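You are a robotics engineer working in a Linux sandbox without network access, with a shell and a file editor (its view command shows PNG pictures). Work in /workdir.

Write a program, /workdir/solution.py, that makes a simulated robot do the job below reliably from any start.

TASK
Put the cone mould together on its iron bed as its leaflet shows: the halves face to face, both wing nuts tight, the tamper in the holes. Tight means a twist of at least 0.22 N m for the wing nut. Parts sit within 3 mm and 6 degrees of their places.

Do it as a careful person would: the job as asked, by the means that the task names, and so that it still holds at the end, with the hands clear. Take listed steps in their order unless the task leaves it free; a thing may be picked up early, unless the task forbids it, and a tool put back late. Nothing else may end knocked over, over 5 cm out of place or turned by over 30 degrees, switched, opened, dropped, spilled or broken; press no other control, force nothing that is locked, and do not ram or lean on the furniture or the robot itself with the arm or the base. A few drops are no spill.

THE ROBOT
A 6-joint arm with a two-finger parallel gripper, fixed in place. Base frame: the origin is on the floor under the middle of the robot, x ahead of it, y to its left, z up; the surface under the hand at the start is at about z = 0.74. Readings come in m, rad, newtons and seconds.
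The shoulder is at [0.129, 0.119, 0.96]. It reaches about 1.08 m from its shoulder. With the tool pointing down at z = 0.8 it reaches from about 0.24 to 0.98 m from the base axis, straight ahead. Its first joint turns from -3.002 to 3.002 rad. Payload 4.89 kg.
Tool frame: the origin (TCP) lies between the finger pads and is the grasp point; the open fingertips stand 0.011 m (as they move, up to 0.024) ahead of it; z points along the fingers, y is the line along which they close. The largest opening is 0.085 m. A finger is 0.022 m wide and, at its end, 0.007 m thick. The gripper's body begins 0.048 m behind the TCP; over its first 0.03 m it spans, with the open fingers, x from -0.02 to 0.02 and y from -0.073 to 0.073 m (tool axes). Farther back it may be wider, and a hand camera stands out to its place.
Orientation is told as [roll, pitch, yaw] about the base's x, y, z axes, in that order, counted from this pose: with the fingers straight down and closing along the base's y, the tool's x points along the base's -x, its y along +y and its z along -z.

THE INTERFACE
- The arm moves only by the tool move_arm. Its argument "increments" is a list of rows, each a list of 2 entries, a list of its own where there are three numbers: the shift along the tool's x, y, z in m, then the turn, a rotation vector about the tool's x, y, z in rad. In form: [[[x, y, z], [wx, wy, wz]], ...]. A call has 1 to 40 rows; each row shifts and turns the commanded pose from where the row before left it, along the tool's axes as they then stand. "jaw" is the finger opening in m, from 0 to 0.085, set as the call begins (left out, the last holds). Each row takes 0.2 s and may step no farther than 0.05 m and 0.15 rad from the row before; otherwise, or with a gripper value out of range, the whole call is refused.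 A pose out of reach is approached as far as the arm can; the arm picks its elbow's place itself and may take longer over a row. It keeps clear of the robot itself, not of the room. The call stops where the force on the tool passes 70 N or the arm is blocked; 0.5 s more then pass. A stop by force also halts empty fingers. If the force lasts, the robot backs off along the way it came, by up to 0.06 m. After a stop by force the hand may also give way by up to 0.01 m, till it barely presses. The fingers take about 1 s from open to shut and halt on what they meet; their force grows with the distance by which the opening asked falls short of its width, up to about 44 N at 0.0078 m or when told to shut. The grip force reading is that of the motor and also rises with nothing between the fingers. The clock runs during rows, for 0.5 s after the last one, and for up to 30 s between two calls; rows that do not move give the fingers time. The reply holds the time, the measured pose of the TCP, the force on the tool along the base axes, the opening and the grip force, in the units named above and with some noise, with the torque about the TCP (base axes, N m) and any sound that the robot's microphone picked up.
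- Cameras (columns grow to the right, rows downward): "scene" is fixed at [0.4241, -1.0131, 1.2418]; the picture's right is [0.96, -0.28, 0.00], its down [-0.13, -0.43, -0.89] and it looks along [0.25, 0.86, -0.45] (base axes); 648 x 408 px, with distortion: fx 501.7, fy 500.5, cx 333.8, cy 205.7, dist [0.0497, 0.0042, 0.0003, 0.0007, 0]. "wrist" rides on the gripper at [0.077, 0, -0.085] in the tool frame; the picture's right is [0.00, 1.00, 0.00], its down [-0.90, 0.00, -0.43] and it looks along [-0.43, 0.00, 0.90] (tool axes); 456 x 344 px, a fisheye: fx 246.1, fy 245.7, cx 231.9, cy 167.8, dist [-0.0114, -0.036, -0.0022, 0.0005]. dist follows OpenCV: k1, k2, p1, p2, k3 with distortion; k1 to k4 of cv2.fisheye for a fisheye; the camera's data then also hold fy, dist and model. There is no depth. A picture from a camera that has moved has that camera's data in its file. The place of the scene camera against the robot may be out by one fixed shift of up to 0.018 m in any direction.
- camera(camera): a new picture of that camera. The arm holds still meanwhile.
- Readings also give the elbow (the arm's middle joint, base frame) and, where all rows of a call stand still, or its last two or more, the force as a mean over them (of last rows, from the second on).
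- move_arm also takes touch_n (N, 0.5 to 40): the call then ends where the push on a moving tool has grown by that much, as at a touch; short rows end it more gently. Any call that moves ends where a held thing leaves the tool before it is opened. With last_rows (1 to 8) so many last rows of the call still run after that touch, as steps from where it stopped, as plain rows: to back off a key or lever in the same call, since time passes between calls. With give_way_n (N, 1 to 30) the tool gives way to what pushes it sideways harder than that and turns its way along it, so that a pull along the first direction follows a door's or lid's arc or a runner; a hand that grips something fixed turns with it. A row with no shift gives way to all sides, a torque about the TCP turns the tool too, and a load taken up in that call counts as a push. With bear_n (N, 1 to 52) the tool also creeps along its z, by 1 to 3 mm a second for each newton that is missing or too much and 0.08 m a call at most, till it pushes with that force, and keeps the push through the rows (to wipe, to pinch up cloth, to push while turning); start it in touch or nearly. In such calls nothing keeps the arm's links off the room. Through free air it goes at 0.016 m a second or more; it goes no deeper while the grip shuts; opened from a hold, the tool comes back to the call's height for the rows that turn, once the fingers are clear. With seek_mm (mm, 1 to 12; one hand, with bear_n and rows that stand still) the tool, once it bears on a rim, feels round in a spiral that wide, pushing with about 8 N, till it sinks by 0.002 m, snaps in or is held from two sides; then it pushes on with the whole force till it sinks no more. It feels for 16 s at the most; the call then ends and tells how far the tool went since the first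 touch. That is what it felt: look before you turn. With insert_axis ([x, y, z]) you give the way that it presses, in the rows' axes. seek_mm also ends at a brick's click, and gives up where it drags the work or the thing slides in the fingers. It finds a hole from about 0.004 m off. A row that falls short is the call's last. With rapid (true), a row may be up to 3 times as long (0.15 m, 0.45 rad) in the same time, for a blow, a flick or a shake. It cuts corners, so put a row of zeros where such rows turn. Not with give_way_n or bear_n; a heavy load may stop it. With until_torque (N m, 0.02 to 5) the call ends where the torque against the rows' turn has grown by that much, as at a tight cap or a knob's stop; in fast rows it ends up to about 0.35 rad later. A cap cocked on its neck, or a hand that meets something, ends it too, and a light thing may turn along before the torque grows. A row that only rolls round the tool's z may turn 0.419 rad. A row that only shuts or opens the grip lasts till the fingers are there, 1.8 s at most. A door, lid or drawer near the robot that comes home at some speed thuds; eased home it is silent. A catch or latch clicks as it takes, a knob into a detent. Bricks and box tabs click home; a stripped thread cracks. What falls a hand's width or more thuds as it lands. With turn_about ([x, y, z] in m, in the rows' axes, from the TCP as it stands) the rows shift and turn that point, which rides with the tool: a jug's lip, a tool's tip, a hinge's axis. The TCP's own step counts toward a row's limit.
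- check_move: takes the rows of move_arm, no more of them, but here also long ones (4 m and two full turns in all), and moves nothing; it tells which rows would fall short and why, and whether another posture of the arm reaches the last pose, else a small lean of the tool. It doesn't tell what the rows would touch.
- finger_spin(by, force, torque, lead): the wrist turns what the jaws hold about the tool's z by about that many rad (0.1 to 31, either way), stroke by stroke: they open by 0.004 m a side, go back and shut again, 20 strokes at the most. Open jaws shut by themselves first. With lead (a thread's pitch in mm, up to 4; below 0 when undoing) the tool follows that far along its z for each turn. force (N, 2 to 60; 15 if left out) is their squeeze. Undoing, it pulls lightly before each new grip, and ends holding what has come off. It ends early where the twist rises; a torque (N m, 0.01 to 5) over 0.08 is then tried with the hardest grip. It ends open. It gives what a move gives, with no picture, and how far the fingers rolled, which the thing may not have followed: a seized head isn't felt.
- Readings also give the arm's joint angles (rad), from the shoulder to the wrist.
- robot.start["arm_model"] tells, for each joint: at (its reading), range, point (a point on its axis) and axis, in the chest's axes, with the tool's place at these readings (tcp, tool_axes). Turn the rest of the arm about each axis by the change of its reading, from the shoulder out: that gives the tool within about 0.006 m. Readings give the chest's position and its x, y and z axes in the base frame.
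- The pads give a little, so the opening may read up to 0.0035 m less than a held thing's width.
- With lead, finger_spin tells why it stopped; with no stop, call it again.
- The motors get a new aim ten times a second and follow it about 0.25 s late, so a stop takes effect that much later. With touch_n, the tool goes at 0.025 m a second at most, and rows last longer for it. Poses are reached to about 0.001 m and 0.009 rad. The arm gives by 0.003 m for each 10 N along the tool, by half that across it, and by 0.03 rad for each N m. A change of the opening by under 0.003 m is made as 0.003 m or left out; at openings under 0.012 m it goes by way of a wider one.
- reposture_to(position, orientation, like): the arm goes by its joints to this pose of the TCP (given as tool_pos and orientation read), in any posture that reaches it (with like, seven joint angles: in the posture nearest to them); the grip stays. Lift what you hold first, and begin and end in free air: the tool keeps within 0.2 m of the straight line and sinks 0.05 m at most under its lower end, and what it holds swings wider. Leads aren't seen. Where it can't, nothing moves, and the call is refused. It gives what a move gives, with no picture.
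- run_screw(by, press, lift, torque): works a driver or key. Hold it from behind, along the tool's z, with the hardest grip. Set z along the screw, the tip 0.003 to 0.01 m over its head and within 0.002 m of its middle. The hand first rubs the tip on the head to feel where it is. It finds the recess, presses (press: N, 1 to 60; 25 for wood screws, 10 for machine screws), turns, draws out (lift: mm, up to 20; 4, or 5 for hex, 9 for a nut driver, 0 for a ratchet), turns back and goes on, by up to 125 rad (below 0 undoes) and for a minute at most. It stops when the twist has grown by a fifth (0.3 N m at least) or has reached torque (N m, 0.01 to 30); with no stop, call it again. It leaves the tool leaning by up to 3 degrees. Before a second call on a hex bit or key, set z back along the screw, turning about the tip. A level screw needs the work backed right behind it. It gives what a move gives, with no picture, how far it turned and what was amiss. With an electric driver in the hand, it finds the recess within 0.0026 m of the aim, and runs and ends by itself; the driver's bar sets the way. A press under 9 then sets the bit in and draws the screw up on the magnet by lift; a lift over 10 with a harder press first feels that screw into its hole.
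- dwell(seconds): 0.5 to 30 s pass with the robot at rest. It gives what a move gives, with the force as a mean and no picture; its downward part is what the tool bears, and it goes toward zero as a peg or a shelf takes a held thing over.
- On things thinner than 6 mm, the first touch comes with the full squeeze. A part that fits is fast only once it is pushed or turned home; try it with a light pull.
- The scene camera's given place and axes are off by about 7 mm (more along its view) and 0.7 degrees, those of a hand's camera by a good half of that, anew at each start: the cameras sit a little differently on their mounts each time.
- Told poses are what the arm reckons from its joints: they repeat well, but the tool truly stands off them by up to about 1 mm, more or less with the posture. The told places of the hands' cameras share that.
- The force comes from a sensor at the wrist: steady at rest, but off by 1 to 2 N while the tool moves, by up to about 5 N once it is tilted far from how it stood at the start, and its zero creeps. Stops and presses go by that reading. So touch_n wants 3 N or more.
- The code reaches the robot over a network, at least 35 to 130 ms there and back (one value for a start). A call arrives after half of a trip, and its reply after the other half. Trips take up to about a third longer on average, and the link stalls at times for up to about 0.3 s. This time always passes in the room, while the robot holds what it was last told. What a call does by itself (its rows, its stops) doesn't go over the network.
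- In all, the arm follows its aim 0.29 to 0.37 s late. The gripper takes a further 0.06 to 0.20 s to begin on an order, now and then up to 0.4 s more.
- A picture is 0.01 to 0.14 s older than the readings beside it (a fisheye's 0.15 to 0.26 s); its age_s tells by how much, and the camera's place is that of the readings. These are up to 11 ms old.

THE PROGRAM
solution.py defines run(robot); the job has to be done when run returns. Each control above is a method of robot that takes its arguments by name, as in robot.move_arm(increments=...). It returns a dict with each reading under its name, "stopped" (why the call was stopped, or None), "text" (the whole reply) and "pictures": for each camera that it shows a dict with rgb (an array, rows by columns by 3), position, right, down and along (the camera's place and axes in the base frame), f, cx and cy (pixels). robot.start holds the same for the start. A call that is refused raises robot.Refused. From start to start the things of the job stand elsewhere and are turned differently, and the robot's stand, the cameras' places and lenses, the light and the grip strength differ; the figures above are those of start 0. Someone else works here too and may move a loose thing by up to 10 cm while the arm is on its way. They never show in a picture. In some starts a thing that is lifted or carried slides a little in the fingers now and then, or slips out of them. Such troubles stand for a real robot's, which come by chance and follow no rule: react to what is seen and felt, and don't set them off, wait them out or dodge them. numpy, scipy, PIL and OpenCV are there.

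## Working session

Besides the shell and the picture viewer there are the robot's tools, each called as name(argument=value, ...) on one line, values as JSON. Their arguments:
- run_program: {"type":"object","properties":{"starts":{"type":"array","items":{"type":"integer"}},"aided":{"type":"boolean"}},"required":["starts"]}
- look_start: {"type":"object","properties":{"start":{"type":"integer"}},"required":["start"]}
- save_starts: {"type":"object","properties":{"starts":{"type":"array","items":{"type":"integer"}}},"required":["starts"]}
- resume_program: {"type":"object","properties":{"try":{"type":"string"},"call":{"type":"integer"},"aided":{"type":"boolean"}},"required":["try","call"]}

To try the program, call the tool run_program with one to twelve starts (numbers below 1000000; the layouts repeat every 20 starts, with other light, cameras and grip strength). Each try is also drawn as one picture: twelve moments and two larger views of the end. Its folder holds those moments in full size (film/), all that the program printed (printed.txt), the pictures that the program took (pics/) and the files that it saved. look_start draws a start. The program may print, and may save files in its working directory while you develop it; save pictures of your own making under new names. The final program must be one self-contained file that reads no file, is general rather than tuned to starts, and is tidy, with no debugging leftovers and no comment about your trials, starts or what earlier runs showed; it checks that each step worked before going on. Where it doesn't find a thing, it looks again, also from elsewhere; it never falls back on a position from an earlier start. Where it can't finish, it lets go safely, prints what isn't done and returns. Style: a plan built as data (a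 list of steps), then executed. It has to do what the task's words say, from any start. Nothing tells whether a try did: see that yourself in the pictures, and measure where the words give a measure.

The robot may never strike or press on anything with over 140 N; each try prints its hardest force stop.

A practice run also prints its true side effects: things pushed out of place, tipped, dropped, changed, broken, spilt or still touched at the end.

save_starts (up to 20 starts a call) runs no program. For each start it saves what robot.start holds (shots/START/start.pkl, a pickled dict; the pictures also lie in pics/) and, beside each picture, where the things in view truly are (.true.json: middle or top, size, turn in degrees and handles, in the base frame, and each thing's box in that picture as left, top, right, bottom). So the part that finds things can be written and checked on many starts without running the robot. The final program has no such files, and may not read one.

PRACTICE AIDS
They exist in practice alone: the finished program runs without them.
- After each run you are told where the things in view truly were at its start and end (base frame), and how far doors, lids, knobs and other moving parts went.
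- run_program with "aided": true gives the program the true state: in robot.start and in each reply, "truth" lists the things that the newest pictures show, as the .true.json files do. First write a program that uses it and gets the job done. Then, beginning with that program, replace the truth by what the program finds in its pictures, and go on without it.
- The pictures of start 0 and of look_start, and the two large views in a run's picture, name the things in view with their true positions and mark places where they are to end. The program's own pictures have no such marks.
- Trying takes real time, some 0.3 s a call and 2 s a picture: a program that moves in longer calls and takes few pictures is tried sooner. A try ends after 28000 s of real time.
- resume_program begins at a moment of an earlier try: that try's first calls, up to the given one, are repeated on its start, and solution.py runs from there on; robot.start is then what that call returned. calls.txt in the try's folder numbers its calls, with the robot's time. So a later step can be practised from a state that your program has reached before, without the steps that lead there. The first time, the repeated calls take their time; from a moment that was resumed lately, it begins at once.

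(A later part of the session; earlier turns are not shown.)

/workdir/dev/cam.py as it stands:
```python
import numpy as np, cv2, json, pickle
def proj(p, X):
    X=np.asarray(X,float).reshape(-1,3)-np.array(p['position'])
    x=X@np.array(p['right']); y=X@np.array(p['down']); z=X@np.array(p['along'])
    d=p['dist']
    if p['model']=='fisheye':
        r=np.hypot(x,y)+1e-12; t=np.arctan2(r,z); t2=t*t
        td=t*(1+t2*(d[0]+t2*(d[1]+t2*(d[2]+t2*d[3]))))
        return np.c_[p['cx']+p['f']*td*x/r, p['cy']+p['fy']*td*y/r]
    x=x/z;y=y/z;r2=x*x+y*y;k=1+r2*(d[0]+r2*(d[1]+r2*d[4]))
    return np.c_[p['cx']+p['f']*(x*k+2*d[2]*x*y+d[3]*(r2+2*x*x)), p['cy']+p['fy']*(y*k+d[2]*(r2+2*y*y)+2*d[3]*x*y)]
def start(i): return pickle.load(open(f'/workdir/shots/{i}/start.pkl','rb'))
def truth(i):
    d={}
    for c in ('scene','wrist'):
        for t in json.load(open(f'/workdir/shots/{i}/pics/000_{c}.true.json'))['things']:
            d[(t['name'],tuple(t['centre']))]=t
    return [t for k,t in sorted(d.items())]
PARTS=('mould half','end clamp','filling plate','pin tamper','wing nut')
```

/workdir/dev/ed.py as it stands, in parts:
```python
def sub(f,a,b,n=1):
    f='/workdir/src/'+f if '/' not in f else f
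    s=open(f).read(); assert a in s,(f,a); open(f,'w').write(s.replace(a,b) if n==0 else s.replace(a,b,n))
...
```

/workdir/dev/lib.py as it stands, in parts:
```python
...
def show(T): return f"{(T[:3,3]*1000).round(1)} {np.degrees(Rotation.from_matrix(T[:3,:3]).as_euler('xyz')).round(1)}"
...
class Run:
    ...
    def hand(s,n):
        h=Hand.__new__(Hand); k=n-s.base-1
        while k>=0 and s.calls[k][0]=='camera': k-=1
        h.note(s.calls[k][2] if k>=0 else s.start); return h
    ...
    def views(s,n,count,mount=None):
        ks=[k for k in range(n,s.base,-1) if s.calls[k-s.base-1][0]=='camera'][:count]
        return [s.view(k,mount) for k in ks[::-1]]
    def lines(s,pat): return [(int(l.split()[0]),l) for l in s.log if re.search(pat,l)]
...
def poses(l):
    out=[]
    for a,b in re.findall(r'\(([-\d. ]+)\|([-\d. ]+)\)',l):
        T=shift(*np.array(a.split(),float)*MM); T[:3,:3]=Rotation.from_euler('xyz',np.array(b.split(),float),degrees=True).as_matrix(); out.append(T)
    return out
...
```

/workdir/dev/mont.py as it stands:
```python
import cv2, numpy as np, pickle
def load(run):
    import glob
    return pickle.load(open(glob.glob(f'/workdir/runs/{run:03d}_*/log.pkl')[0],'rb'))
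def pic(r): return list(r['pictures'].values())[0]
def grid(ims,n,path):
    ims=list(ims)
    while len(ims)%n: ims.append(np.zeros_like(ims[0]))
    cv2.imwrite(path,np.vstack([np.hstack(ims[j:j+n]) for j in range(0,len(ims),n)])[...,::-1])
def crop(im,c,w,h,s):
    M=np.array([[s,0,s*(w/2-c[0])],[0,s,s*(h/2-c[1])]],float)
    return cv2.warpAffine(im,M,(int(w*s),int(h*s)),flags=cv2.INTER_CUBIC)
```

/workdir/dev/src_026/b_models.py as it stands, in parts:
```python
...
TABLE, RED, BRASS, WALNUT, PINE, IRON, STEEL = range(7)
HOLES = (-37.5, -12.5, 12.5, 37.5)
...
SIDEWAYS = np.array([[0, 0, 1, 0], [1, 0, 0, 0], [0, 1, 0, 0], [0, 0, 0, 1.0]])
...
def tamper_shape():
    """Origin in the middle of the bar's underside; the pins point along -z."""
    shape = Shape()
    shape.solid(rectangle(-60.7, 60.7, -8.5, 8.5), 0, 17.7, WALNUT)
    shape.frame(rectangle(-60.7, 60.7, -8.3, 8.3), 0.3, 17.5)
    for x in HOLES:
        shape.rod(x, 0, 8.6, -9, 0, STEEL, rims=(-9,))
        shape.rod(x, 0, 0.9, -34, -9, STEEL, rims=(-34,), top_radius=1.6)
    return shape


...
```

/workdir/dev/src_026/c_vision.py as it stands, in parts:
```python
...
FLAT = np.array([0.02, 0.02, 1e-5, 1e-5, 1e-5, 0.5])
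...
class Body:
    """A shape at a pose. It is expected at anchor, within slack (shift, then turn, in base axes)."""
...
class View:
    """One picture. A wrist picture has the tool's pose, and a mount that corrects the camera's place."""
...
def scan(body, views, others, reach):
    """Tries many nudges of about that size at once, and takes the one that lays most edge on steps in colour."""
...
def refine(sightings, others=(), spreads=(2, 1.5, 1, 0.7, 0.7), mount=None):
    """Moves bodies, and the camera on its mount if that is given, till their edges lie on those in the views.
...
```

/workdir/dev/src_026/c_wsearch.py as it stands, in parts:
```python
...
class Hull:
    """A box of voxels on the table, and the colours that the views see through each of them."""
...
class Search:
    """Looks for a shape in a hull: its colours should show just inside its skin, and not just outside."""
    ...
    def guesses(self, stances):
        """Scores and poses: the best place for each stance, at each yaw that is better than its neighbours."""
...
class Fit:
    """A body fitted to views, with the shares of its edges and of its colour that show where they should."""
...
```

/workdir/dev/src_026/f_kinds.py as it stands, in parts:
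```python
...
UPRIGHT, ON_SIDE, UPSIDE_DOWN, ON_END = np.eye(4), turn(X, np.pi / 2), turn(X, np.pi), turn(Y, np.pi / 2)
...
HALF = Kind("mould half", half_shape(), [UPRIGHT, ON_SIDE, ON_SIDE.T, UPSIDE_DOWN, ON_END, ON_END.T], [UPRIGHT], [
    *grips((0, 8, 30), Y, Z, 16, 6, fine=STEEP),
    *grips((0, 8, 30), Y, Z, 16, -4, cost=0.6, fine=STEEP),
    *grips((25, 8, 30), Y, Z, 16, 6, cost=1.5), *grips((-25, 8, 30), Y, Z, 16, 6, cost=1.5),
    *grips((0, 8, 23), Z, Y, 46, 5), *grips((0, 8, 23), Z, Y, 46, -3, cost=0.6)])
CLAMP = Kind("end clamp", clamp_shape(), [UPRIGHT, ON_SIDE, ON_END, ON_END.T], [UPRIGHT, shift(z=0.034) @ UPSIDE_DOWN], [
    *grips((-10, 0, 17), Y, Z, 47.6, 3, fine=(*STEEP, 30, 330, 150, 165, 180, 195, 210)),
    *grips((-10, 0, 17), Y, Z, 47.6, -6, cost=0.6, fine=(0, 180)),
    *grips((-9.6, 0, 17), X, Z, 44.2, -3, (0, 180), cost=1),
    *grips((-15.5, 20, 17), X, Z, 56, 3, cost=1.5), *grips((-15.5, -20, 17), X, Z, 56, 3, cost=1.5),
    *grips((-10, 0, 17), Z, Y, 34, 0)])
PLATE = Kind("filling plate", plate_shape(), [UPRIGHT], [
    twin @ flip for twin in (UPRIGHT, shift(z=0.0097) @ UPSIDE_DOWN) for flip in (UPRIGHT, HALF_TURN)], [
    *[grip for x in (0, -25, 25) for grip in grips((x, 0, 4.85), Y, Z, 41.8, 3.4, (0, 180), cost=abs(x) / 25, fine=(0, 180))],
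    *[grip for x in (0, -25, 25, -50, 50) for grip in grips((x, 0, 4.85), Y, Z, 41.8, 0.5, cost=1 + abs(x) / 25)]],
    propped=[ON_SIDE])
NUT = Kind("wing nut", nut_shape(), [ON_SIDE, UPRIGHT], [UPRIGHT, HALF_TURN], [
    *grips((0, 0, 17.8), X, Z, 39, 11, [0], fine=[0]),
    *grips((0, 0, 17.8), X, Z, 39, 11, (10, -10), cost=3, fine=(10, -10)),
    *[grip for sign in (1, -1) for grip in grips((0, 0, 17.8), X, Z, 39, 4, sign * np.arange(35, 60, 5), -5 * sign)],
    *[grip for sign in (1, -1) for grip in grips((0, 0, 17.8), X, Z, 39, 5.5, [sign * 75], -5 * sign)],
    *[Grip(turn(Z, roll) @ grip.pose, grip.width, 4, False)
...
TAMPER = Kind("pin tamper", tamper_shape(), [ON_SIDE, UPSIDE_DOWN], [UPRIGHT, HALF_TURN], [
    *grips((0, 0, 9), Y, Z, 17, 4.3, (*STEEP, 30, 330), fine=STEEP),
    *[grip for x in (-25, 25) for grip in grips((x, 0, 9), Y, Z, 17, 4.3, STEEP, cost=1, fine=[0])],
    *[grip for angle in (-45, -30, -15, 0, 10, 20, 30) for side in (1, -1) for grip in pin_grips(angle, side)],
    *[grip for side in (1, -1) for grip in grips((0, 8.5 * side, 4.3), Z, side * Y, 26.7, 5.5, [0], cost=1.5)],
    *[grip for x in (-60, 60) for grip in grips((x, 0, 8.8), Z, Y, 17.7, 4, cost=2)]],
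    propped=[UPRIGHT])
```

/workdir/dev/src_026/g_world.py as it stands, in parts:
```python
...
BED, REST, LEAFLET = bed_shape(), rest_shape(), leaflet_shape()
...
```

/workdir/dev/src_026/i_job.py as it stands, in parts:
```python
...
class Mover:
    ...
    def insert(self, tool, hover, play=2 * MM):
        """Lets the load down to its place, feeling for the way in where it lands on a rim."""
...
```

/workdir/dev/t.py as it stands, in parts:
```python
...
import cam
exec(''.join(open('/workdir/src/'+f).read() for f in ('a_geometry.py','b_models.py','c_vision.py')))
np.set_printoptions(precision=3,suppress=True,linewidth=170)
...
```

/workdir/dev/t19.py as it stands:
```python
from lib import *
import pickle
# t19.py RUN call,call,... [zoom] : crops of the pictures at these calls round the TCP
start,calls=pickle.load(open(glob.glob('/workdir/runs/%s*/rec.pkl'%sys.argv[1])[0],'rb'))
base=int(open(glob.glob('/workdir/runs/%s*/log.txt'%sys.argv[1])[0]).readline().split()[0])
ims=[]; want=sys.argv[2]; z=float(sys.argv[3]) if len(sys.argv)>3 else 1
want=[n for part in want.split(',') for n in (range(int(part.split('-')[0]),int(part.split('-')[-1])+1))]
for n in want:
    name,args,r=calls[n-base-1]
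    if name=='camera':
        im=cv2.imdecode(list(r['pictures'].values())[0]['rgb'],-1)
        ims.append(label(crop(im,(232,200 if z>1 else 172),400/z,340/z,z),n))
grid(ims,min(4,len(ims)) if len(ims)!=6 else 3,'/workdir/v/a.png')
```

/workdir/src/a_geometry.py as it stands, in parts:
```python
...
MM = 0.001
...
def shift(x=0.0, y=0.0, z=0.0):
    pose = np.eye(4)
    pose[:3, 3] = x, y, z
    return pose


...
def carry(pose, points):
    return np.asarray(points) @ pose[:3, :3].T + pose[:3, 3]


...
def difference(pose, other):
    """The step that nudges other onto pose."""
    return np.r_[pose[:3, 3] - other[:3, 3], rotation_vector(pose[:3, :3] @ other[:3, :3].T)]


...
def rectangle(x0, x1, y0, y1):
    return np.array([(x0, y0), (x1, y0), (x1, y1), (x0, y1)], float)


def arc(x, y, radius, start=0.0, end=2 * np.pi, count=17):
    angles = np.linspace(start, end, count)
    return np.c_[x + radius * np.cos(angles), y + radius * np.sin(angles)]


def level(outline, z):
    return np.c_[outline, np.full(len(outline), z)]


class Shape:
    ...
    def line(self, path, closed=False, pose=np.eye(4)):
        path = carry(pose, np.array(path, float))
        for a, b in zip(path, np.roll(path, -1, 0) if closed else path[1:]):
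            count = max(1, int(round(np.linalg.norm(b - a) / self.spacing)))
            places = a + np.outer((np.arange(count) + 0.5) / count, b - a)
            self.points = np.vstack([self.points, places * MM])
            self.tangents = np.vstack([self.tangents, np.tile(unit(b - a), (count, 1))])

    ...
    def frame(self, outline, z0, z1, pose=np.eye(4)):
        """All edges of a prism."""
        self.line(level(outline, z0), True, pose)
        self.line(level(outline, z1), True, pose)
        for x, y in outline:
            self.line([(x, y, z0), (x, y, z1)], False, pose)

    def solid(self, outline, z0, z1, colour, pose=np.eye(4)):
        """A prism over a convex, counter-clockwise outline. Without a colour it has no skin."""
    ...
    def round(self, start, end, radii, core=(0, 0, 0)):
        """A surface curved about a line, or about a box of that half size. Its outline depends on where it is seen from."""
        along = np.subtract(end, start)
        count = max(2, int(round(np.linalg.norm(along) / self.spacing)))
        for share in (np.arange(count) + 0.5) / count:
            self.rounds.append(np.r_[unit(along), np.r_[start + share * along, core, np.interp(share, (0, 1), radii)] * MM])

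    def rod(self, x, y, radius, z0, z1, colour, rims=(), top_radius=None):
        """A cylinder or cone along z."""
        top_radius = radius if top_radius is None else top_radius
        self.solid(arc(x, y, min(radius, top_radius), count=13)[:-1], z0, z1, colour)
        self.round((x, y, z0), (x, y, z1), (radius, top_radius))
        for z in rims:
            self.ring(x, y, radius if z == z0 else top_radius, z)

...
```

View /workdir/v/a.png

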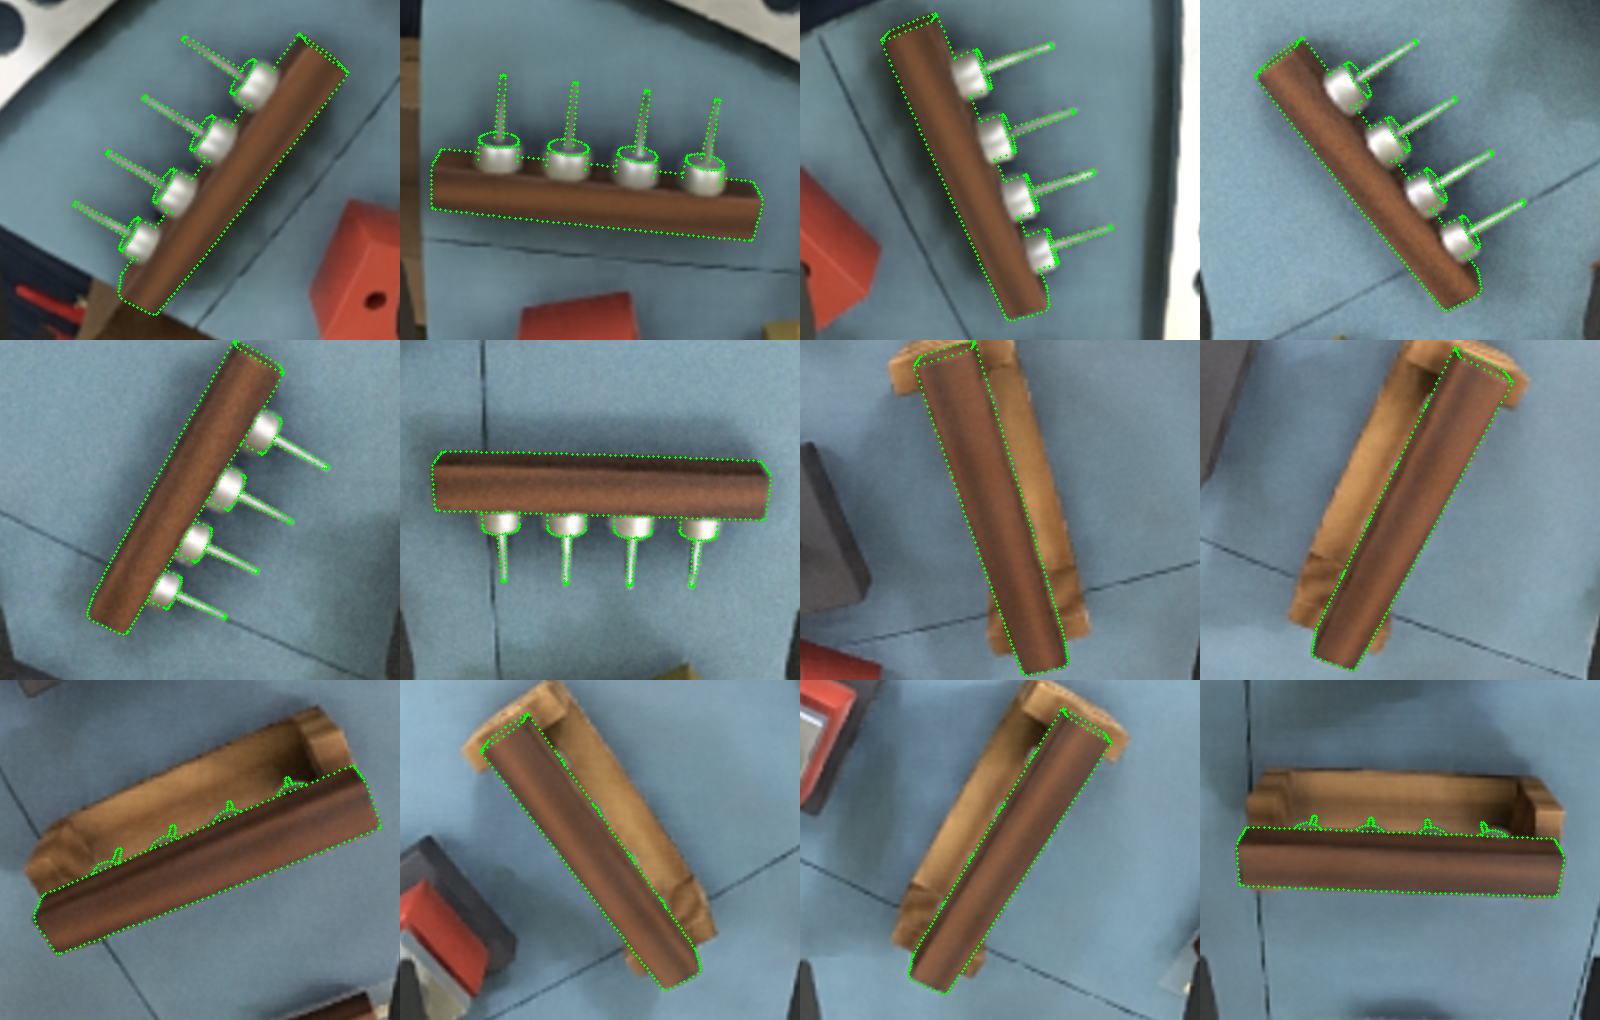

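```bash
cd /workdir/dev; export OPENBLAS_NUM_THREADS=1; python - <<'EOF'
import sys; sys.path.insert(0,'.')
from ed import *
sub('b_models.py','''    shape.solid(rectangle(-60.7, 60.7, -8.5, 8.5), 0, 17.7, WALNUT)
    shape.frame(rectangle(-60.7, 60.7, -8.3, 8.3), 0.3, 17.5)
    for x in HOLES:
        shape.rod(x, 0, 8.6, -9, 0, STEEL, rims=(-9,))''','''    section = np.vstack([arc(y, z, 2.5, (quarter - 2) * np.pi / 2, (quarter - 1) * np.pi / 2, 3)
                         for quarter, (y, z) in enumerate(rectangle(-6.5, 6.5, 2.5, 15.5))])
    shape.solid(section, -60.3, 60.3, WALNUT, SIDEWAYS)
    shape.round((-60.3, 0, 9), (60.3, 0, 9), (2.5, 2.5), core=(0, 6.5, 6.5))
    for x in (-60.3, 60.3):
        shape.line(level(section, x), True, SIDEWAYS)
    for x in HOLES:
        shape.rod(x, 0, 8.4, -9, 0, STEEL, rims=(-9,))''')
sub('f_kinds.py','Y, Z, 17, 4.3','Y, Z, 18, 4.3',0)
sub('f_kinds.py','(0, 8.5 * side, 4.3), Z, side * Y, 26.7','(0, 8.5 * side, 4.5), Z, side * Y, 27')
sub('f_kinds.py','(x, 0, 8.8), Z, Y, 17.7, 4','(x, 0, 9), Z, Y, 18, 4')
EOF
sleep 420; cat /tmp/a1.txt /tmp/a2.txt
```

```text
While trying to lay the nuts and the tamper ready: something lies where the wing nut was to be set down.
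The mould is put together.
026_start402 26 487
While trying to find the bed and the parts: the arm stopped on its way (it fell short).
The mould is put together.
026_start403 24 512
While trying to stand the first half in the bed: the arm stopped on its way (stopped in row 18: the held thing left the tool; the commanded pose is now the measured one).
While trying to put on the second end clamp: the arm stopped on its way (stopped in row 14: the held thing left the tool; the commanded pose is now the measured one).
While trying to put on the second end clamp: the end clamp is not where it was.
While trying to screw on the first wing nut: the wing nut is not where it was.
While trying to screw on the second wing nut: the arm stopped on its way (stopped in row 9: the held thing left the tool; the commanded pose is now the measured one).
While trying to screw on the second wing nut: the arm stopped on its way (stopped in row 5: the held thing left the tool; the commanded pose is now the measured one).
The mould is put together.
026_start405 32 601
While trying to put on the filling plate: the arm stopped on its way (stopped in row 7: the held thing left the tool; the commanded pose is now the measured one).
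While trying to screw on the second wing nut: the arm stopped on its way (stopped in row 9: the held thing left the tool; the commanded pose is now the measured one).
While trying to stand the tamper in the holes: the pin tamper does not go down to its place.
The mould is put together.
026_start406 30 554
While trying to put on the first end clamp: the end clamp is not where it was.
While trying to screw on the second wing nut: the arm stopped on its way (stopped in row 5: the held thing left the tool; the commanded pose is now the measured one).
While trying to screw on the second wing nut: the wing nut is not between the pads as it should be.
While trying to screw on the second wing nut: the arm stopped on its way (stopped in row 23: the held thing left the tool; the commanded pose is now the measured one).
While trying to screw on the second wing nut: the arm stopped on its way (stopped in row 5: the held thing left the tool; the commanded pose is now the measured one).
While trying to stand the tamper in the holes: the pin tamper does not go down to its place.
While trying to stand the tamper in the holes: the arm stopped on its way (stopped in row 4: the held thing left the tool; the commanded pose is now the measured one).
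While trying to stand the tamper in the holes: the arm stopped on its way (stopped in row 5: the held thing left the tool; the commanded pose is now the measured one).
While trying to stand the tamper in the holes: no grip reaches the part.
While trying to stand the tamper in the holes: no grip reaches the part.
While trying to stand the tamper in the holes: no grip reaches the part.
While trying to stand the tamper in the holes: no grip reaches the part.
Not done: stand the tamper in the holes; take the hand away.
026_start407 29 618
While trying to lay the nuts and the tamper ready: the arm stopped on its way (stopped in row 12: the held thing left the tool; the commanded pose is now the measured one).
While trying to lay the nuts and the tamper ready: the arm stopped on its way (stopped in row 19: the held thing left the tool; the commanded pose is now the measured one).
While trying to screw on the second wing nut: the arm stopped on its way (stopped in row 5: the held thing left the tool; the commanded pose is now the measured one).
While trying to screw on the second wing nut: the arm stopped on its way (stopped in row 12: the held thing left the tool; the commanded pose is now the measured one).
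The mould is put together.
026_start408 32 578
```

```bash
cd /workdir/dev; export OPENBLAS_NUM_THREADS=1; cat > t23.py <<'EOF'
from lib import *
KINDS={k.name:k for k in (HALF,CLAMP,PLATE,NUT,TAMPER)}
pairs=[]
for f in sorted(glob.glob('sights_*.pkl')):
    S=pickle.load(open(f,'rb'))
    for a,b in zip(S,S[1:]):
        if a['reach']==0 and b['reach']>0: pairs.append((f[-7:-4],a,b))
def vw(s): return View(dict(s['picture'],rgb=cv2.imdecode(s['picture']['rgb'],-1)),np.eye(4),s['opening'],s['mount'])
SL=np.array([0.0015,1e-5,0.003,1e-4,0.05,1e-4])
if __name__=='__main__':
  for name,a,b in pairs:
    shape=KINDS[a['kind']].shape; va,vb=vw(a),vw(b)
    f1=Fit(Body(shape,a['load'],SL),[va],[]); seen=f1.body.pose
    down=-b['tool'][2,:3]*[1,0,1]
    fits=[Fit(Body(shape,shift(*down*s*MM)@seen,SL),[vb],[]) for s in (0,2,4,6,8)]
    d=lambda f,p: (f.body.middle-carry(p,shape.middle))[[0,2]]*1000
    r=lambda f,p: difference(f.body.pose,p)[4]
    best=max(fits[1:],key=lambda f:f.merit)
    print(name,b['call'],a['kind'][:9].ljust(9),'F' if a['final'] else ' ','1st %.2f'%f1.edges,d(f1,a['load']).round(1),'%.2f'%r(f1,a['load']),'| stay %.2f %.0f'%(fits[0].edges,fits[0].merit),d(fits[0],seen).round(1),'%.2f'%r(fits[0],seen),'| best %.2f %.0f'%(best.edges,best.merit),d(best,seen).round(1),'%.2f'%r(best,seen),'down',down[[0,2]].round(1))
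EOF
python t23.py
```

```text
402 42 wing nut    1st 0.30 [ 0.2 -0.7] 0.01 | stay 0.18 -31 [-0.2  0.1] -0.01 | best 0.17 -32 [-6.5  4.8] 0.07 down [-0.8  0.6]
402 67 wing nut    1st 0.64 [ 0.4 -1. ] -0.01 | stay 0.51 30 [ 0.1 -0.1] 0.02 | best 0.53 35 [-0.3  0.4] 0.05 down [-0.8  0.6]
402 89 pin tampe   1st 0.22 [-0.5 -1.2] 0.03 | stay 0.25 -30 [-0.1 -1.4] 0.03 | best 0.20 -47 [-0.2  0.7] 0.03 down [0. 1.]
402 110 pin tampe   1st 0.40 [-0.2 -0.7] -0.05 | stay 0.36 2 [ 0.3 -0.5] 0.03 | best 0.30 -8 [ 2.7 -1.2] -0.02 down [0.6 0.8]
402 131 mould hal F 1st 0.55 [-0.2  0.1] -0.00 | stay 0.58 48 [ 0.1 -0.4] 0.00 | best 0.57 46 [ 0.  -0.1] 0.00 down [-0.  1.]
402 151 mould hal F 1st 0.72 [-0.1  0. ] -0.00 | stay 0.68 75 [ 0.  -0.1] -0.00 | best 0.68 75 [-0.  -0.1] -0.00 down [0. 1.]
402 190 end clamp F 1st 0.72 [ 0.2 -0. ] 0.01 | stay 0.60 51 [-0.2  0.4] -0.01 | best 0.59 48 [-0.2  0.5] -0.01 down [0. 1.]
402 217 end clamp F 1st 0.55 [-0.3  0.6] 0.01 | stay 0.50 37 [-0.2 -0.1] -0.01 | best 0.49 36 [-0.2 -0. ] -0.01 down [-0.  1.]
402 242 filling p F 1st 0.65 [0.  0.3] -0.01 | stay 0.59 101 [ 0.3 -0.2] 0.01 | best 0.58 99 [0.2 0.1] 0.01 down [0. 1.]
402 262 wing nut  F 1st 0.54 [ 0.6 -0.4] 0.01 | stay 0.58 44 [ 1.4 -2.3] -0.05 | best 0.56 39 [ 1.  -1.4] -0.04 down [0. 1.]
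402 319 wing nut    1st 0.46 [ 1.1 -1.7] 0.01 | stay 0.61 46 [ 1.8 -2.8] 0.01 | best 0.60 44 [ 1.3 -2.1] 0.01 down [-0.6  0.8]
402 340 wing nut  F 1st 0.47 [ 0.5 -1.2] -0.00 | stay 0.58 43 [ 0.2 -0.3] -0.02 | best 0.56 38 [-0.1  0.4] -0.03 down [-0.  1.]
402 475 pin tampe F 1st 0.60 [-0.  -0.6] 0.01 | stay 0.73 58 [-0.1  0. ] 0.00 | best 0.72 56 [-0.2  0.2] 0.00 down [-0.  1.]
403 92 pin tampe   1st 0.46 [ 0.3 -0.5] -0.00 | stay 0.49 26 [0.  0.2] -0.01 | best 0.49 25 [0.  0.3] -0.02 down [-0.2  1. ]
403 113 pin tampe   1st 0.46 [0.1 0.2] 0.02 | stay 0.46 35 [-0.  -0.2] -0.02 | best 0.47 35 [0. 0.] 0.00 down [-0.6  0.8]
403 134 mould hal F 1st 0.58 [-0.3  0.7] -0.01 | stay 0.60 53 [ 0.  -0.2] 0.01 | best 0.59 52 [ 0.  -0.1] 0.01 down [-0.  1.]
403 153 mould hal F 1st 0.68 [-0.1 -0. ] -0.00 | stay 0.58 51 [ 0.1 -0.1] 0.00 | best 0.57 49 [0.  0.2] -0.00 down [0. 1.]
403 193 end clamp F 1st 0.63 [-0.3  0.3] 0.01 | stay 0.55 40 [-0.1  0.1] -0.01 | best 0.54 38 [-0.2  0.4] -0.01 down [0. 1.]
403 222 end clamp F 1st 0.58 [-0.7  0.3] -0.00 | stay 0.57 55 [-0.3  0.3] -0.00 | best 0.57 56 [-0.3  0.3] -0.00 down [0. 1.]
403 248 filling p F 1st 0.70 [0.4 0.5] -0.01 | stay 0.62 122 [0.1 0.2] 0.01 | best 0.63 124 [0.1 0.4] 0.01 down [-0.  1.]
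403 270 wing nut    1st 0.62 [ 1.7 -3. ] 0.01 | stay 0.61 46 [ 2.1 -2.7] 0.02 | best 0.58 41 [ 1.3 -1.6] 0.01 down [-0.8  0.6]
403 291 wing nut  F 1st 0.52 [ 1.7 -2.5] -0.03 | stay 0.60 46 [0.  0.1] -0.01 | best 0.60 46 [-0.   0.2] -0.01 down [0. 1.]
403 347 wing nut    1st 0.15 [ 0.  -0.2] -0.03 | stay 0.66 57 [ 2.  -2.6] 0.07 | best 0.63 52 [ 1.4 -1.8] 0.06 down [-0.8  0.6]
403 368 wing nut  F 1st 0.55 [ 0.8 -1. ] 0.00 | stay 0.54 35 [ 1.  -1.3] -0.01 | best 0.47 21 [ 0.5 -0.2] -0.02 down [0. 1.]
403 501 pin tampe F 1st 0.56 [-0.2  0.1] -0.00 | stay 0.73 58 [-0.1  0. ] -0.01 | best 0.73 59 [-0.   0.6] 0.01 down [0. 1.]
405 36 wing nut    1st 0.10 [ 0.3 -0.7] 0.00 | stay 0.21 -23 [-1.2  0.3] -0.01 | best 0.19 -25 [-0.9 10.5] -0.00 down [0. 1.]
405 57 pin tampe   1st 0.46 [ 0.1 -0.6] 0.00 | stay 0.49 44 [ 0.  -0.3] -0.01 | best 0.48 39 [-0.  -0.1] -0.01 down [-0.6  0.8]
405 97 mould hal F 1st 0.61 [ 0.3 -0.8] -0.01 | stay 0.66 68 [ 0.1 -0.3] 0.00 | best 0.66 68 [ 0.1 -0.2] 0.00 down [0. 1.]
405 119 mould hal F 1st 0.75 [-0.1  0.3] -0.01 | stay 0.57 49 [0.5 2.2] 0.01 | best 0.60 55 [0.5 2.5] 0.01 down [-0.  1.]
405 159 end clamp F 1st 0.53 [ 0.  -0.2] -0.00 | stay 0.54 49 [ 0.  -0.1] 0.01 | best 0.54 49 [ 0.  -0.1] 0.00 down [0. 1.]
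405 232 end clamp   1st 0.36 [ 1.7 -1.1] 0.01 | stay 0.28 -16 [ 0.3 -0.1] -0.00 | best 0.51 37 [3.2 2.3] -0.03 down [0.7 0.7]
405 253 end clamp F 1st 0.52 [ 0.1 -0.2] -0.01 | stay 0.45 25 [0.1 0.3] -0.02 | best 0.46 29 [-0.   0.7] -0.03 down [0. 1.]
405 278 filling p F 1st 0.74 [ 0.3 -0.2] -0.00 | stay 0.66 129 [-0.   0.1] -0.00 | best 0.65 128 [-0.2  0.4] 0.00 down [-0.  1.]
405 313 wing nut    1st 0.34 [ 2.1 -3.4] 0.04 | stay 0.08 -48 [-0.4 -0.3] -0.01 | best 0.12 -40 [-5.6  5.8] -0.07 down [-0.7  0.7]
405 334 wing nut  F 1st 0.52 [-0.1 -0.5] 0.02 | stay 0.63 55 [ 0.4 -0.6] -0.02 | best 0.60 47 [ 0.4 -0.4] -0.05 down [0. 1.]
405 387 wing nut    1st 0.63 [ 0.9 -1.3] 0.01 | stay 0.53 35 [ 0.1 -0.1] 0.02 | best 0.53 33 [-0.6  0.6] 0.04 down [-0.8  0.6]
405 434 wing nut    1st 0.65 [ 1.3 -1.6] 0.01 | stay 0.54 37 [ 0.2 -0.2] 0.04 | best 0.55 39 [-0.5  0.6] 0.05 down [-0.8  0.6]
405 474 wing nut  F 1st 0.58 [ 1.9 -3.3] -0.04 | stay 0.58 45 [-0.4  0.6] 0.01 | best 0.58 44 [-0.5  0.8] -0.00 down [0. 1.]
405 591 pin tampe F 1st 0.63 [0.1 0.2] -0.02 | stay 0.61 39 [-0.6  3.3] -0.00 | best 0.69 50 [0.3 3.8] 0.01 down [0.3 1. ]
406 36 pin tampe   1st 0.29 [ 0.3 -1.1] -0.01 | stay 0.62 73 [ 0.1 -0.2] 0.01 | best 0.63 74 [ 0.1 -0.2] 0.01 down [-0.4  0.9]
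406 57 mould hal F 1st 0.73 [ 0.1 -0.4] -0.01 | stay 0.68 75 [0.2 3.2] 0.00 | best 0.68 74 [0.2 3.2] 0.00 down [0. 1.]
406 79 mould hal F 1st 0.63 [ 0.1 -0.4] -0.00 | stay 0.52 38 [0.1 2.5] -0.01 | best 0.71 81 [0.1 3.7] -0.00 down [0. 1.]
406 115 end clamp F 1st 0.58 [-0.2  0.1] 0.00 | stay 0.57 55 [-0.1  0. ] 0.01 | best 0.56 54 [-0.1  0.1] 0.00 down [-0.  1.]
406 143 end clamp F 1st 0.60 [ 0.4 -0.3] -0.00 | stay 0.42 18 [-0.2  2.1] -0.02 | best 0.60 61 [-0.   3.7] -0.01 down [-0.  1.]
406 200 filling p F 1st 0.71 [-0.1  0.5] -0.00 | stay 0.54 85 [-0.4  3.1] -0.01 | best 0.71 159 [-0.1  4.9] -0.00 down [0. 1.]
406 219 wing nut    1st 0.50 [ 2.  -2.2] -0.02 | stay 0.66 52 [ 1.6 -2.2] 0.00 | best 0.65 51 [ 1.1 -1.6] 0.00 down [-0.7  0.7]
406 240 wing nut  F 1st 0.61 [ 1.9 -2.7] -0.05 | stay 0.67 58 [ 0.6 -1. ] 0.01 | best 0.65 53 [ 0.6 -0.9] -0.00 down [0. 1.]
406 294 wing nut    1st 0.59 [ 0.6 -1.6] 0.02 | stay 0.55 36 [ 1.3 -1.7] 0.02 | best 0.54 34 [ 0.7 -0.9] 0.02 down [-0.8  0.6]
406 334 wing nut    1st 0.72 [-0.8  1. ] 0.00 | stay 0.61 43 [ 1.1 -1.4] -0.03 | best 0.58 38 [ 0.8 -1. ] -0.02 down [-0.5  0.9]
406 355 wing nut    1st 0.58 [ 0.4 -0.7] 0.00 | stay 0.69 60 [ 0.3 -0.4] 0.04 | best 0.68 58 [-0.1  0.1] 0.04 down [-0.8  0.6]
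406 376 wing nut  F 1st 0.59 [ 0.9 -1.1] -0.01 | stay 0.72 67 [ 1.  -1.4] -0.05 | best 0.71 65 [ 0.8 -1.1] -0.04 down [-0.  1.]
406 512 pin tampe F 1st 0.73 [ 0.9 -0.3] 0.01 | stay 0.71 54 [ 0.2 -0.1] -0.00 | best 0.74 60 [ 1.1 -0.3] -0.01 down [-0.  1.]
406 545 pin tampe F 1st 0.70 [-0.5  0.5] 0.00 | stay 0.77 64 [ 0.9 -0.3] -0.01 | best 0.77 64 [ 0.8 -0.2] -0.01 down [-0.  1.]
407 42 wing nut    1st 0.48 [ 1.8 -2.8] -0.03 | stay 0.63 50 [ 2.5 -3.5] 0.03 | best 0.60 44 [ 1.7 -2.5] 0.02 down [-0.7  0.7]
407 63 pin tampe   1st 0.46 [-0.   0.7] 0.00 | stay 0.45 31 [-0.1 -0.2] -0.02 | best 0.44 29 [-0.1 -0.1] -0.02 down [-0.6  0.8]
407 84 mould hal F 1st 0.67 [-0.3  0.8] -0.01 | stay 0.67 69 [ 0.1 -0.2] 0.00 | best 0.67 69 [ 0.  -0.2] 0.00 down [0. 1.]
407 104 mould hal F 1st 0.60 [-0.5  0.9] -0.01 | stay 0.72 84 [-0.1 -0.2] -0.00 | best 0.72 84 [-0.1 -0.2] -0.00 down [0.3 1. ]
407 154 end clamp F 1st 0.53 [-0.4  1.2] 0.01 | stay 0.52 44 [-0.   0.1] 0.00 | best 0.51 42 [-0.   0.1] -0.00 down [-0.  1.]
407 181 end clamp F 1st 0.71 [-0.1  0.5] 0.01 | stay 0.64 60 [-0.1  0.2] -0.00 | best 0.64 59 [-0.1  0.3] -0.00 down [-0.  1.]
407 206 filling p F 1st 0.68 [0.3 0.4] -0.01 | stay 0.35 -1 [-0.4  2.1] -0.03 | best 0.56 96 [0.  5.2] -0.00 down [0. 1.]
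407 225 wing nut  F 1st 0.48 [ 1.4 -2. ] -0.04 | stay 0.28 -13 [-1.8  1.4] -0.01 | best 0.17 -31 [-0.5  5.4] -0.03 down [0. 1.]
407 283 wing nut    1st 0.47 [-0.6  1.4] 0.00 | stay 0.55 39 [ 0.7 -1.1] 0.02 | best 0.25 -19 [-0.4  3.8] -0.07 down [0.8 0.6]
407 381 wing nut    1st 0.64 [ 0.6 -0.9] 0.01 | stay 0.52 32 [-0.2  0.4] 0.00 | best 0.49 27 [-0.8  1. ] 0.01 down [-0.8  0.6]
407 402 wing nut  F 1st 0.51 [ 1.6 -2.5] -0.05 | stay 0.53 34 [-0.1  0.2] 0.01 | best 0.52 33 [-0.2  0.4] 0.01 down [0. 1.]
407 549 pin tampe F 1st 0.53 [-0.6  0.5] -0.00 | stay 0.67 50 [-0.2  0.3] -0.01 | best 0.68 50 [-0.2  0.5] -0.01 down [0. 1.]
408 36 wing nut    1st 0.51 [ 2.7 -4.2] 0.00 | stay 0.51 27 [ 1.1 -1.4] 0.01 | best 0.48 23 [ 0.3 -0.4] 0.00 down [-0.8  0.6]
408 76 pin tampe   1st 0.45 [ 0.5 -0.3] -0.00 | stay 0.53 46 [0.3 0.3] 0.02 | best 0.47 32 [0.7 0.8] -0.02 down [0.7 0.7]
408 117 pin tampe   1st 0.25 [ 0.8 -2. ] -0.03 | stay 0.35 1 [ 0.4 -1.1] -0.01 | best 0.31 -14 [-0.6  0.2] 0.07 down [-0.7  0.7]
408 138 pin tampe   1st 0.44 [ 0.2 -0.6] -0.00 | stay 0.46 33 [-0.1 -0. ] -0.01 | best 0.45 31 [-0.1  0. ] -0.00 down [-0.6  0.8]
408 159 mould hal F 1st 0.61 [ 0.3 -0.3] -0.01 | stay 0.64 61 [ 0.1 -0.2] 0.00 | best 0.64 61 [ 0.1 -0.1] 0.00 down [0. 1.]
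408 183 mould hal F 1st 0.63 [0.4 0. ] -0.01 | stay 0.64 62 [ 0.  -0.1] 0.00 | best 0.64 61 [-0. -0.] -0.00 down [0. 1.]
408 220 end clamp F 1st 0.61 [-0.4 -0. ] 0.01 | stay 0.53 35 [-0.1  0. ] -0.01 | best 0.53 35 [-0.2  0.5] -0.01 down [0. 1.]
408 249 end clamp F 1st 0.58 [0.1 0.4] 0.00 | stay 0.54 48 [-0.1  0.2] -0.00 | best 0.54 49 [-0.1  0.2] -0.00 down [0. 1.]
408 272 filling p F 1st 0.73 [-0.2  0.4] 0.00 | stay 0.61 116 [-0.2  0.2] 0.00 | best 0.62 118 [-0.2  0.3] 0.01 down [0. 1.]
408 294 wing nut  F 1st 0.48 [ 0.7 -1.5] 0.02 | stay 0.47 21 [-0.2  0.3] 0.01 | best 0.35 -1 [-0.5  1.1] -0.03 down [0. 1.]
408 371 wing nut    1st 0.74 [ 1.9 -2.6] -0.01 | stay 0.60 46 [-0.2  0.3] -0.01 | best 0.24 -20 [1.7 4.9] 0.01 down [0.5 0.9]
408 411 wing nut    1st 0.70 [ 0.3 -0.7] 0.01 | stay 0.53 32 [ 0.3 -0.2] 0.02 | best 0.52 30 [-0.3  0.4] 0.01 down [-0.8  0.6]
408 432 wing nut  F 1st 0.54 [ 1.4 -2.1] -0.03 | stay 0.49 25 [-0.  -0.1] 0.01 | best 0.41 11 [-0.4  0.9] -0.04 down [0. 1.]
408 564 pin tampe F 1st 0.57 [-0.4 -0.3] 0.01 | stay 0.71 55 [ 0.7 -0.1] -0.00 | best 0.72 57 [ 0.8 -0.1] -0.01 down [-0.  1.]
```

```bash
cd /workdir/dev; export OPENBLAS_NUM_THREADS=1; cat > t24.py <<'EOF'
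from t23 import *
SL=np.array([0.0003,1e-5,0.0003,1e-4,0.03,1e-4])
for name,a,b in pairs:
    shape=KINDS[a['kind']].shape; va,vb=vw(a),vw(b)
    f1=Fit(Body(shape,a['load'],SL),[va],[]); seen=f1.body.pose
    downs=[-s['tool'][2,:3]*[1,0,1] for s in (a,b)]
    stay=Fit(Body(shape,seen,SL),[vb],[])
    best=max((Fit(Body(shape,shift(*down*s*MM)@seen,SL),[vb],[]) for down in downs for s in (3,5,7)),key=lambda f:f.merit)
    d=lambda f,p: (f.body.middle-carry(p,shape.middle))[[0,2]]*1000
    r=lambda f,p: difference(f.body.pose,p)[4]
    if best.edges>stay.edges*.97 or stay.edges<.4: print(name,b['call'],a['kind'][:9].ljust(9),'F' if a['final'] else ' ','1st %.2f'%f1.edges,d(f1,a['load']).round(1),'%.2f'%r(f1,a['load']),'| stay %.2f'%(stay.edges),d(stay,seen).round(1),'%.2f'%r(stay,seen),'| best %.2f'%(best.edges),d(best,seen).round(1),'%.2f'%r(best,seen),'down',downs[0][[0,2]].round(1),downs[1][[0,2]].round(1))
EOF
python t24.py
```

```text
402 42 wing nut    1st 0.30 [-0.1 -0.3] 0.02 | stay 0.18 [-0.  -0.1] 0.00 | best 0.14 [-4.   3.2] -0.02 down [0. 1.] [-0.8  0.6]
402 89 pin tampe   1st 0.22 [-0.4 -0.1] 0.01 | stay 0.24 [-0.2 -0.1] 0.01 | best 0.19 [-0.3  3. ] -0.01 down [0. 1.] [0. 1.]
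402 110 pin tampe   1st 0.38 [-0.4 -0.3] -0.04 | stay 0.34 [-0.  -0.3] 0.03 | best 0.19 [-1.   2.7] 0.03 down [-0.3  0.9] [0.6 0.8]
405 36 wing nut    1st 0.10 [-0. -0.] -0.00 | stay 0.21 [-0.5 -0.4] 0.01 | best 0.11 [0.1 7.1] 0.02 down [-0.  1.] [0. 1.]
405 119 mould hal F 1st 0.74 [-0.   0.1] -0.01 | stay 0.40 [0.3 0.5] -0.01 | best 0.58 [0.2 3. ] 0.00 down [-0.  1.] [-0.  1.]
405 232 end clamp   1st 0.33 [0.6 0.2] 0.01 | stay 0.22 [ 0.6 -0.4] -0.01 | best 0.41 [4.1 2.6] -0.01 down [0.7 0.7] [0.7 0.7]
405 313 wing nut    1st 0.26 [-0.2 -0.3] 0.03 | stay 0.09 [-0.2 -0.2] 0.02 | best 0.17 [5. 5.] 0.02 down [0.7 0.7] [-0.7  0.7]
405 591 pin tampe F 1st 0.63 [0.1 0.1] -0.02 | stay 0.40 [-0.2  0.4] -0.03 | best 0.64 [0.7 3.2] 0.02 down [0.3 1. ] [0.3 1. ]
406 57 mould hal F 1st 0.73 [ 0.  -0.2] -0.01 | stay 0.42 [0.6 0.5] -0.01 | best 0.68 [0.2 3.1] 0.00 down [-0.  1.] [0. 1.]
406 79 mould hal F 1st 0.63 [ 0.  -0.2] -0.00 | stay 0.43 [0.4 0.4] -0.01 | best 0.70 [0.2 3.2] 0.00 down [0. 1.] [0. 1.]
406 143 end clamp F 1st 0.59 [ 0.2 -0.1] -0.00 | stay 0.39 [0.6 1.2] -0.03 | best 0.59 [0.2 3.4] -0.01 down [-0.  1.] [-0.  1.]
406 200 filling p F 1st 0.71 [-0.1  0.4] -0.00 | stay 0.44 [-0.4  2.1] -0.02 | best 0.71 [-0.2  5.4] 0.00 down [-0.  1.] [0. 1.]
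407 206 filling p F 1st 0.68 [0.3 0.3] -0.01 | stay 0.32 [-0.4  1.3] -0.03 | best 0.57 [0.1 5.1] -0.00 down [0. 1.] [0. 1.]
407 225 wing nut  F 1st 0.47 [ 0.1 -0.1] -0.01 | stay 0.25 [-0.4 -0.1] 0.02 | best 0.16 [-0.1  4.9] -0.02 down [-0.  1.] [0. 1.]
408 36 wing nut    1st 0.39 [-0.3 -0.3] 0.00 | stay 0.38 [ 0.1 -0. ] -0.01 | best 0.33 [-2.   2.1] -0.03 down [0.6 0.8] [-0.8  0.6]
408 117 pin tampe   1st 0.23 [-0.1 -0.2] -0.03 | stay 0.31 [-0.  0.] 0.04 | best 0.27 [-1.8  2.1] 0.05 down [0.7 0.7] [-0.7  0.7]
```

```bash
cd /workdir/dev; export OPENBLAS_NUM_THREADS=1; cat > t25.py <<'EOF'
from lib import *
R=Run('026_start403')
for n in list(range(30,46)):
    name,args,r=R.calls[n-1]
    if name!='camera': print(n,name,len(args.get('increments',[])),show(R.hand(n).pose),np.round(r['joint angles'],2))
for n in (7,13,37,49,55):
    mount=np.eye(4); views=R.views(n,3,mount); T=poses([l for k,l in R.lines(' bed ') if k==n][0])[0]
    hint=T[:3,3]+[.01,-.02,0]
    g=Search(Hull(views,shift(*hint),(-.3,-.3),(.3,.3,.05),.006),BED,[]).guesses([UPRIGHT])
    print(n,'guess',show(g[0][1]),[round(x[0],2) for x in g[:4]])
    for scanit,spreads in ((0,(4,3,2,1.5,1)),(0,(6,6,5,4,4,3,3,2,2,1.5,1)),(1,(4,3,2,1.5,1)),(1,(4,4,3,3,2,2,1.5,1))):
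        mount[:]=np.eye(4); bed=Body(BED,g[0][1],FLAT)
        if scanit: scan(bed,views,[],8*MM)
        refine({bed:views},[],spreads,mount); f=Fit(bed,views,[]); print('   ',scanit,len(spreads),'%.2f %.2f'%(f.edges,f.colour),show(bed.pose),difference(mount,np.eye(4))*1000)
EOF
python t25.py; python t19.py 026_start403 2-7,49-55 1
```

```text
30 move_arm 20 [ 582.2 -338.  1025.8] [-179.8    0.1   88.5] [-0.79  0.31  0.    1.52  1.82  1.57  0.81]
32 move_arm 35 [ 213.6  559.2 1022.9] [-179.9   -0.1 -105.4] [ 1.07  0.21  0.    1.65  1.86  1.57 -0.23]
34 move_arm 11 [ 300.8  575.  1025.6] [180.    0.2 -54. ] [ 0.96  0.31  0.    1.52  1.82  1.57 -1.24]
36 move_arm 20 [ 151.5  616.8 1026.2] [-179.9    0.1 -157.2] [1.21 0.31 0.   1.51 1.82 1.57 0.81]
38 move_arm 40 [ 177.   366.6 1025.8] [ 179.8    0.  -176.9] [ 0.91 -0.28  0.    2.11  1.83  1.57  0.85]
39 move_arm 1 [ 176.9  367.1 1025.9] [-179.9    0.  -176.9] [ 0.91 -0.28  0.    2.11  1.83  1.57  0.85]
40 dwell 0 [ 176.9  367.1 1025.9] [-179.9    0.  -176.9] [ 0.91 -0.28  0.    2.11  1.83  1.57  0.85]
41 dwell 0 [ 176.9  367.1 1025.9] [-179.9    0.  -176.9] [ 0.91 -0.28  0.    2.11  1.83  1.57  0.85]
42 move_arm 4 [ 176.6  366.9 1029.9] [-179.9    0.  -176.9] [ 0.91 -0.28  0.    2.1   1.82  1.57  0.85]
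44 move_arm 12 [ 370.   579.5 1025.7] [ 180.    -0.1 -118.4] [ 0.87  0.39  0.    1.4   1.79  1.57 -0.2 ]
7 guess [434.8 660.1 740. ] [  0.   0. 140.] [np.float64(0.57), np.float64(0.57), np.float64(0.28), np.float64(0.26)]
    0 5 0.46 0.92 [434.8 659.9 740. ] [  0.   -0.  135.1] [-1.918  3.602 -7.971  5.79  12.856  7.422]
    0 11 0.60 0.91 [434.5 660.7 740. ] [ -0.   0. 135.] [ 1.966 -0.271 -4.865 -5.294  5.537  1.732]
    1 5 0.60 0.91 [434.5 660.7 740. ] [ -0.   0. 135.] [ 2.053 -0.256 -4.653 -5.331  5.195  1.485]
    1 8 0.60 0.91 [434.5 660.7 740. ] [ -0.   0. 135.] [ 2.053 -0.219 -4.826 -5.203  5.297  1.56 ]
13 guess [439.1 656.3 740. ] [  0.   0. 130.] [np.float64(0.58), np.float64(0.57)]
    0 5 0.39 0.89 [435.3 658.9 740. ] [ -0.    0.  134.1] [ 0.724 -4.084 -2.987 -9.899  4.567  1.904]
    0 11 0.65 0.87 [434.6 661.5 740. ] [ -0.    0.  134.9] [ 1.426  0.407 -4.22  -3.333  6.232  2.387]
    1 5 0.65 0.87 [434.6 661.4 740. ] [ -0.    0.  134.9] [ 1.288  0.452 -4.108 -3.144  6.402  2.55 ]
    1 8 0.65 0.87 [434.6 661.5 740. ] [ -0.    0.  134.9] [ 1.398  0.413 -4.188 -3.312  6.283  2.425]
37 guess [437.  664.5 740. ] [  0.   0. -50.] [np.float64(0.58), np.float64(0.57), np.float64(0.27)]
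    0 5 0.27 0.83 [437.5 662.4 740. ] [ -0.  -0. -49.] [ 1.569  0.406 -4.527  1.431 -0.047 -1.234]
    0 11 0.63 0.84 [434.2 661.  740. ] [  0.  -0. -45.] [ 3.534  0.492 -5.469 -2.225  2.146 -1.117]
    1 5 0.63 0.84 [434.2 661.  740. ] [  0.  -0. -45.] [ 3.508  0.527 -5.427 -2.177  2.143 -1.13 ]
    1 8 0.63 0.84 [434.2 661.  740. ] [  0.  -0. -45.] [ 3.539  0.494 -5.469 -2.22   2.132 -1.127]
49 guess [435.2 664.3 740. ] [  0.   0. -50.] [np.float64(0.58), np.float64(0.57)]
    0 5 0.31 0.90 [436.3 660.9 740. ] [  0.   -0.  -46.5] [ 1.418 -0.15  -0.224 -2.022  0.563 -0.56 ]
    0 11 0.61 0.92 [434.4 661.1 740. ] [  0.   -0.  -44.9] [ 2.108 -0.188 -4.577 -4.828  5.264  0.473]
    1 5 0.61 0.92 [434.4 661.1 740. ] [  0.   -0.  -44.9] [ 2.129 -0.222 -4.453 -4.933  5.097  0.382]
    1 8 0.61 0.92 [434.4 661.1 740. ] [  0.   -0.  -44.9] [ 2.092 -0.145 -4.582 -4.719  5.31   0.501]
55 guess [439.5 658.2 740. ] [  0.   0. 130.] [np.float64(0.58), np.float64(0.56), np.float64(0.27)]
    0 5 0.37 0.90 [437.2 661.3 740. ] [  0.    0.  133.2] [ 0.79   1.158 -4.857 -2.297  3.247  1.186]
    0 11 0.65 0.89 [434.4 661.  740. ] [ -0.   0. 135.] [ 0.783  0.731 -4.089 -2.556  8.318  3.523]
    1 5 0.65 0.89 [434.5 660.8 740. ] [ -0.   0. 135.] [ 0.761  0.867 -3.999 -2.203  8.102  3.434]
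    1 8 0.65 0.89 [434.4 661.  740. ] [ -0.   0. 135.] [ 0.801  0.742 -4.096 -2.538  8.252  3.468]
```

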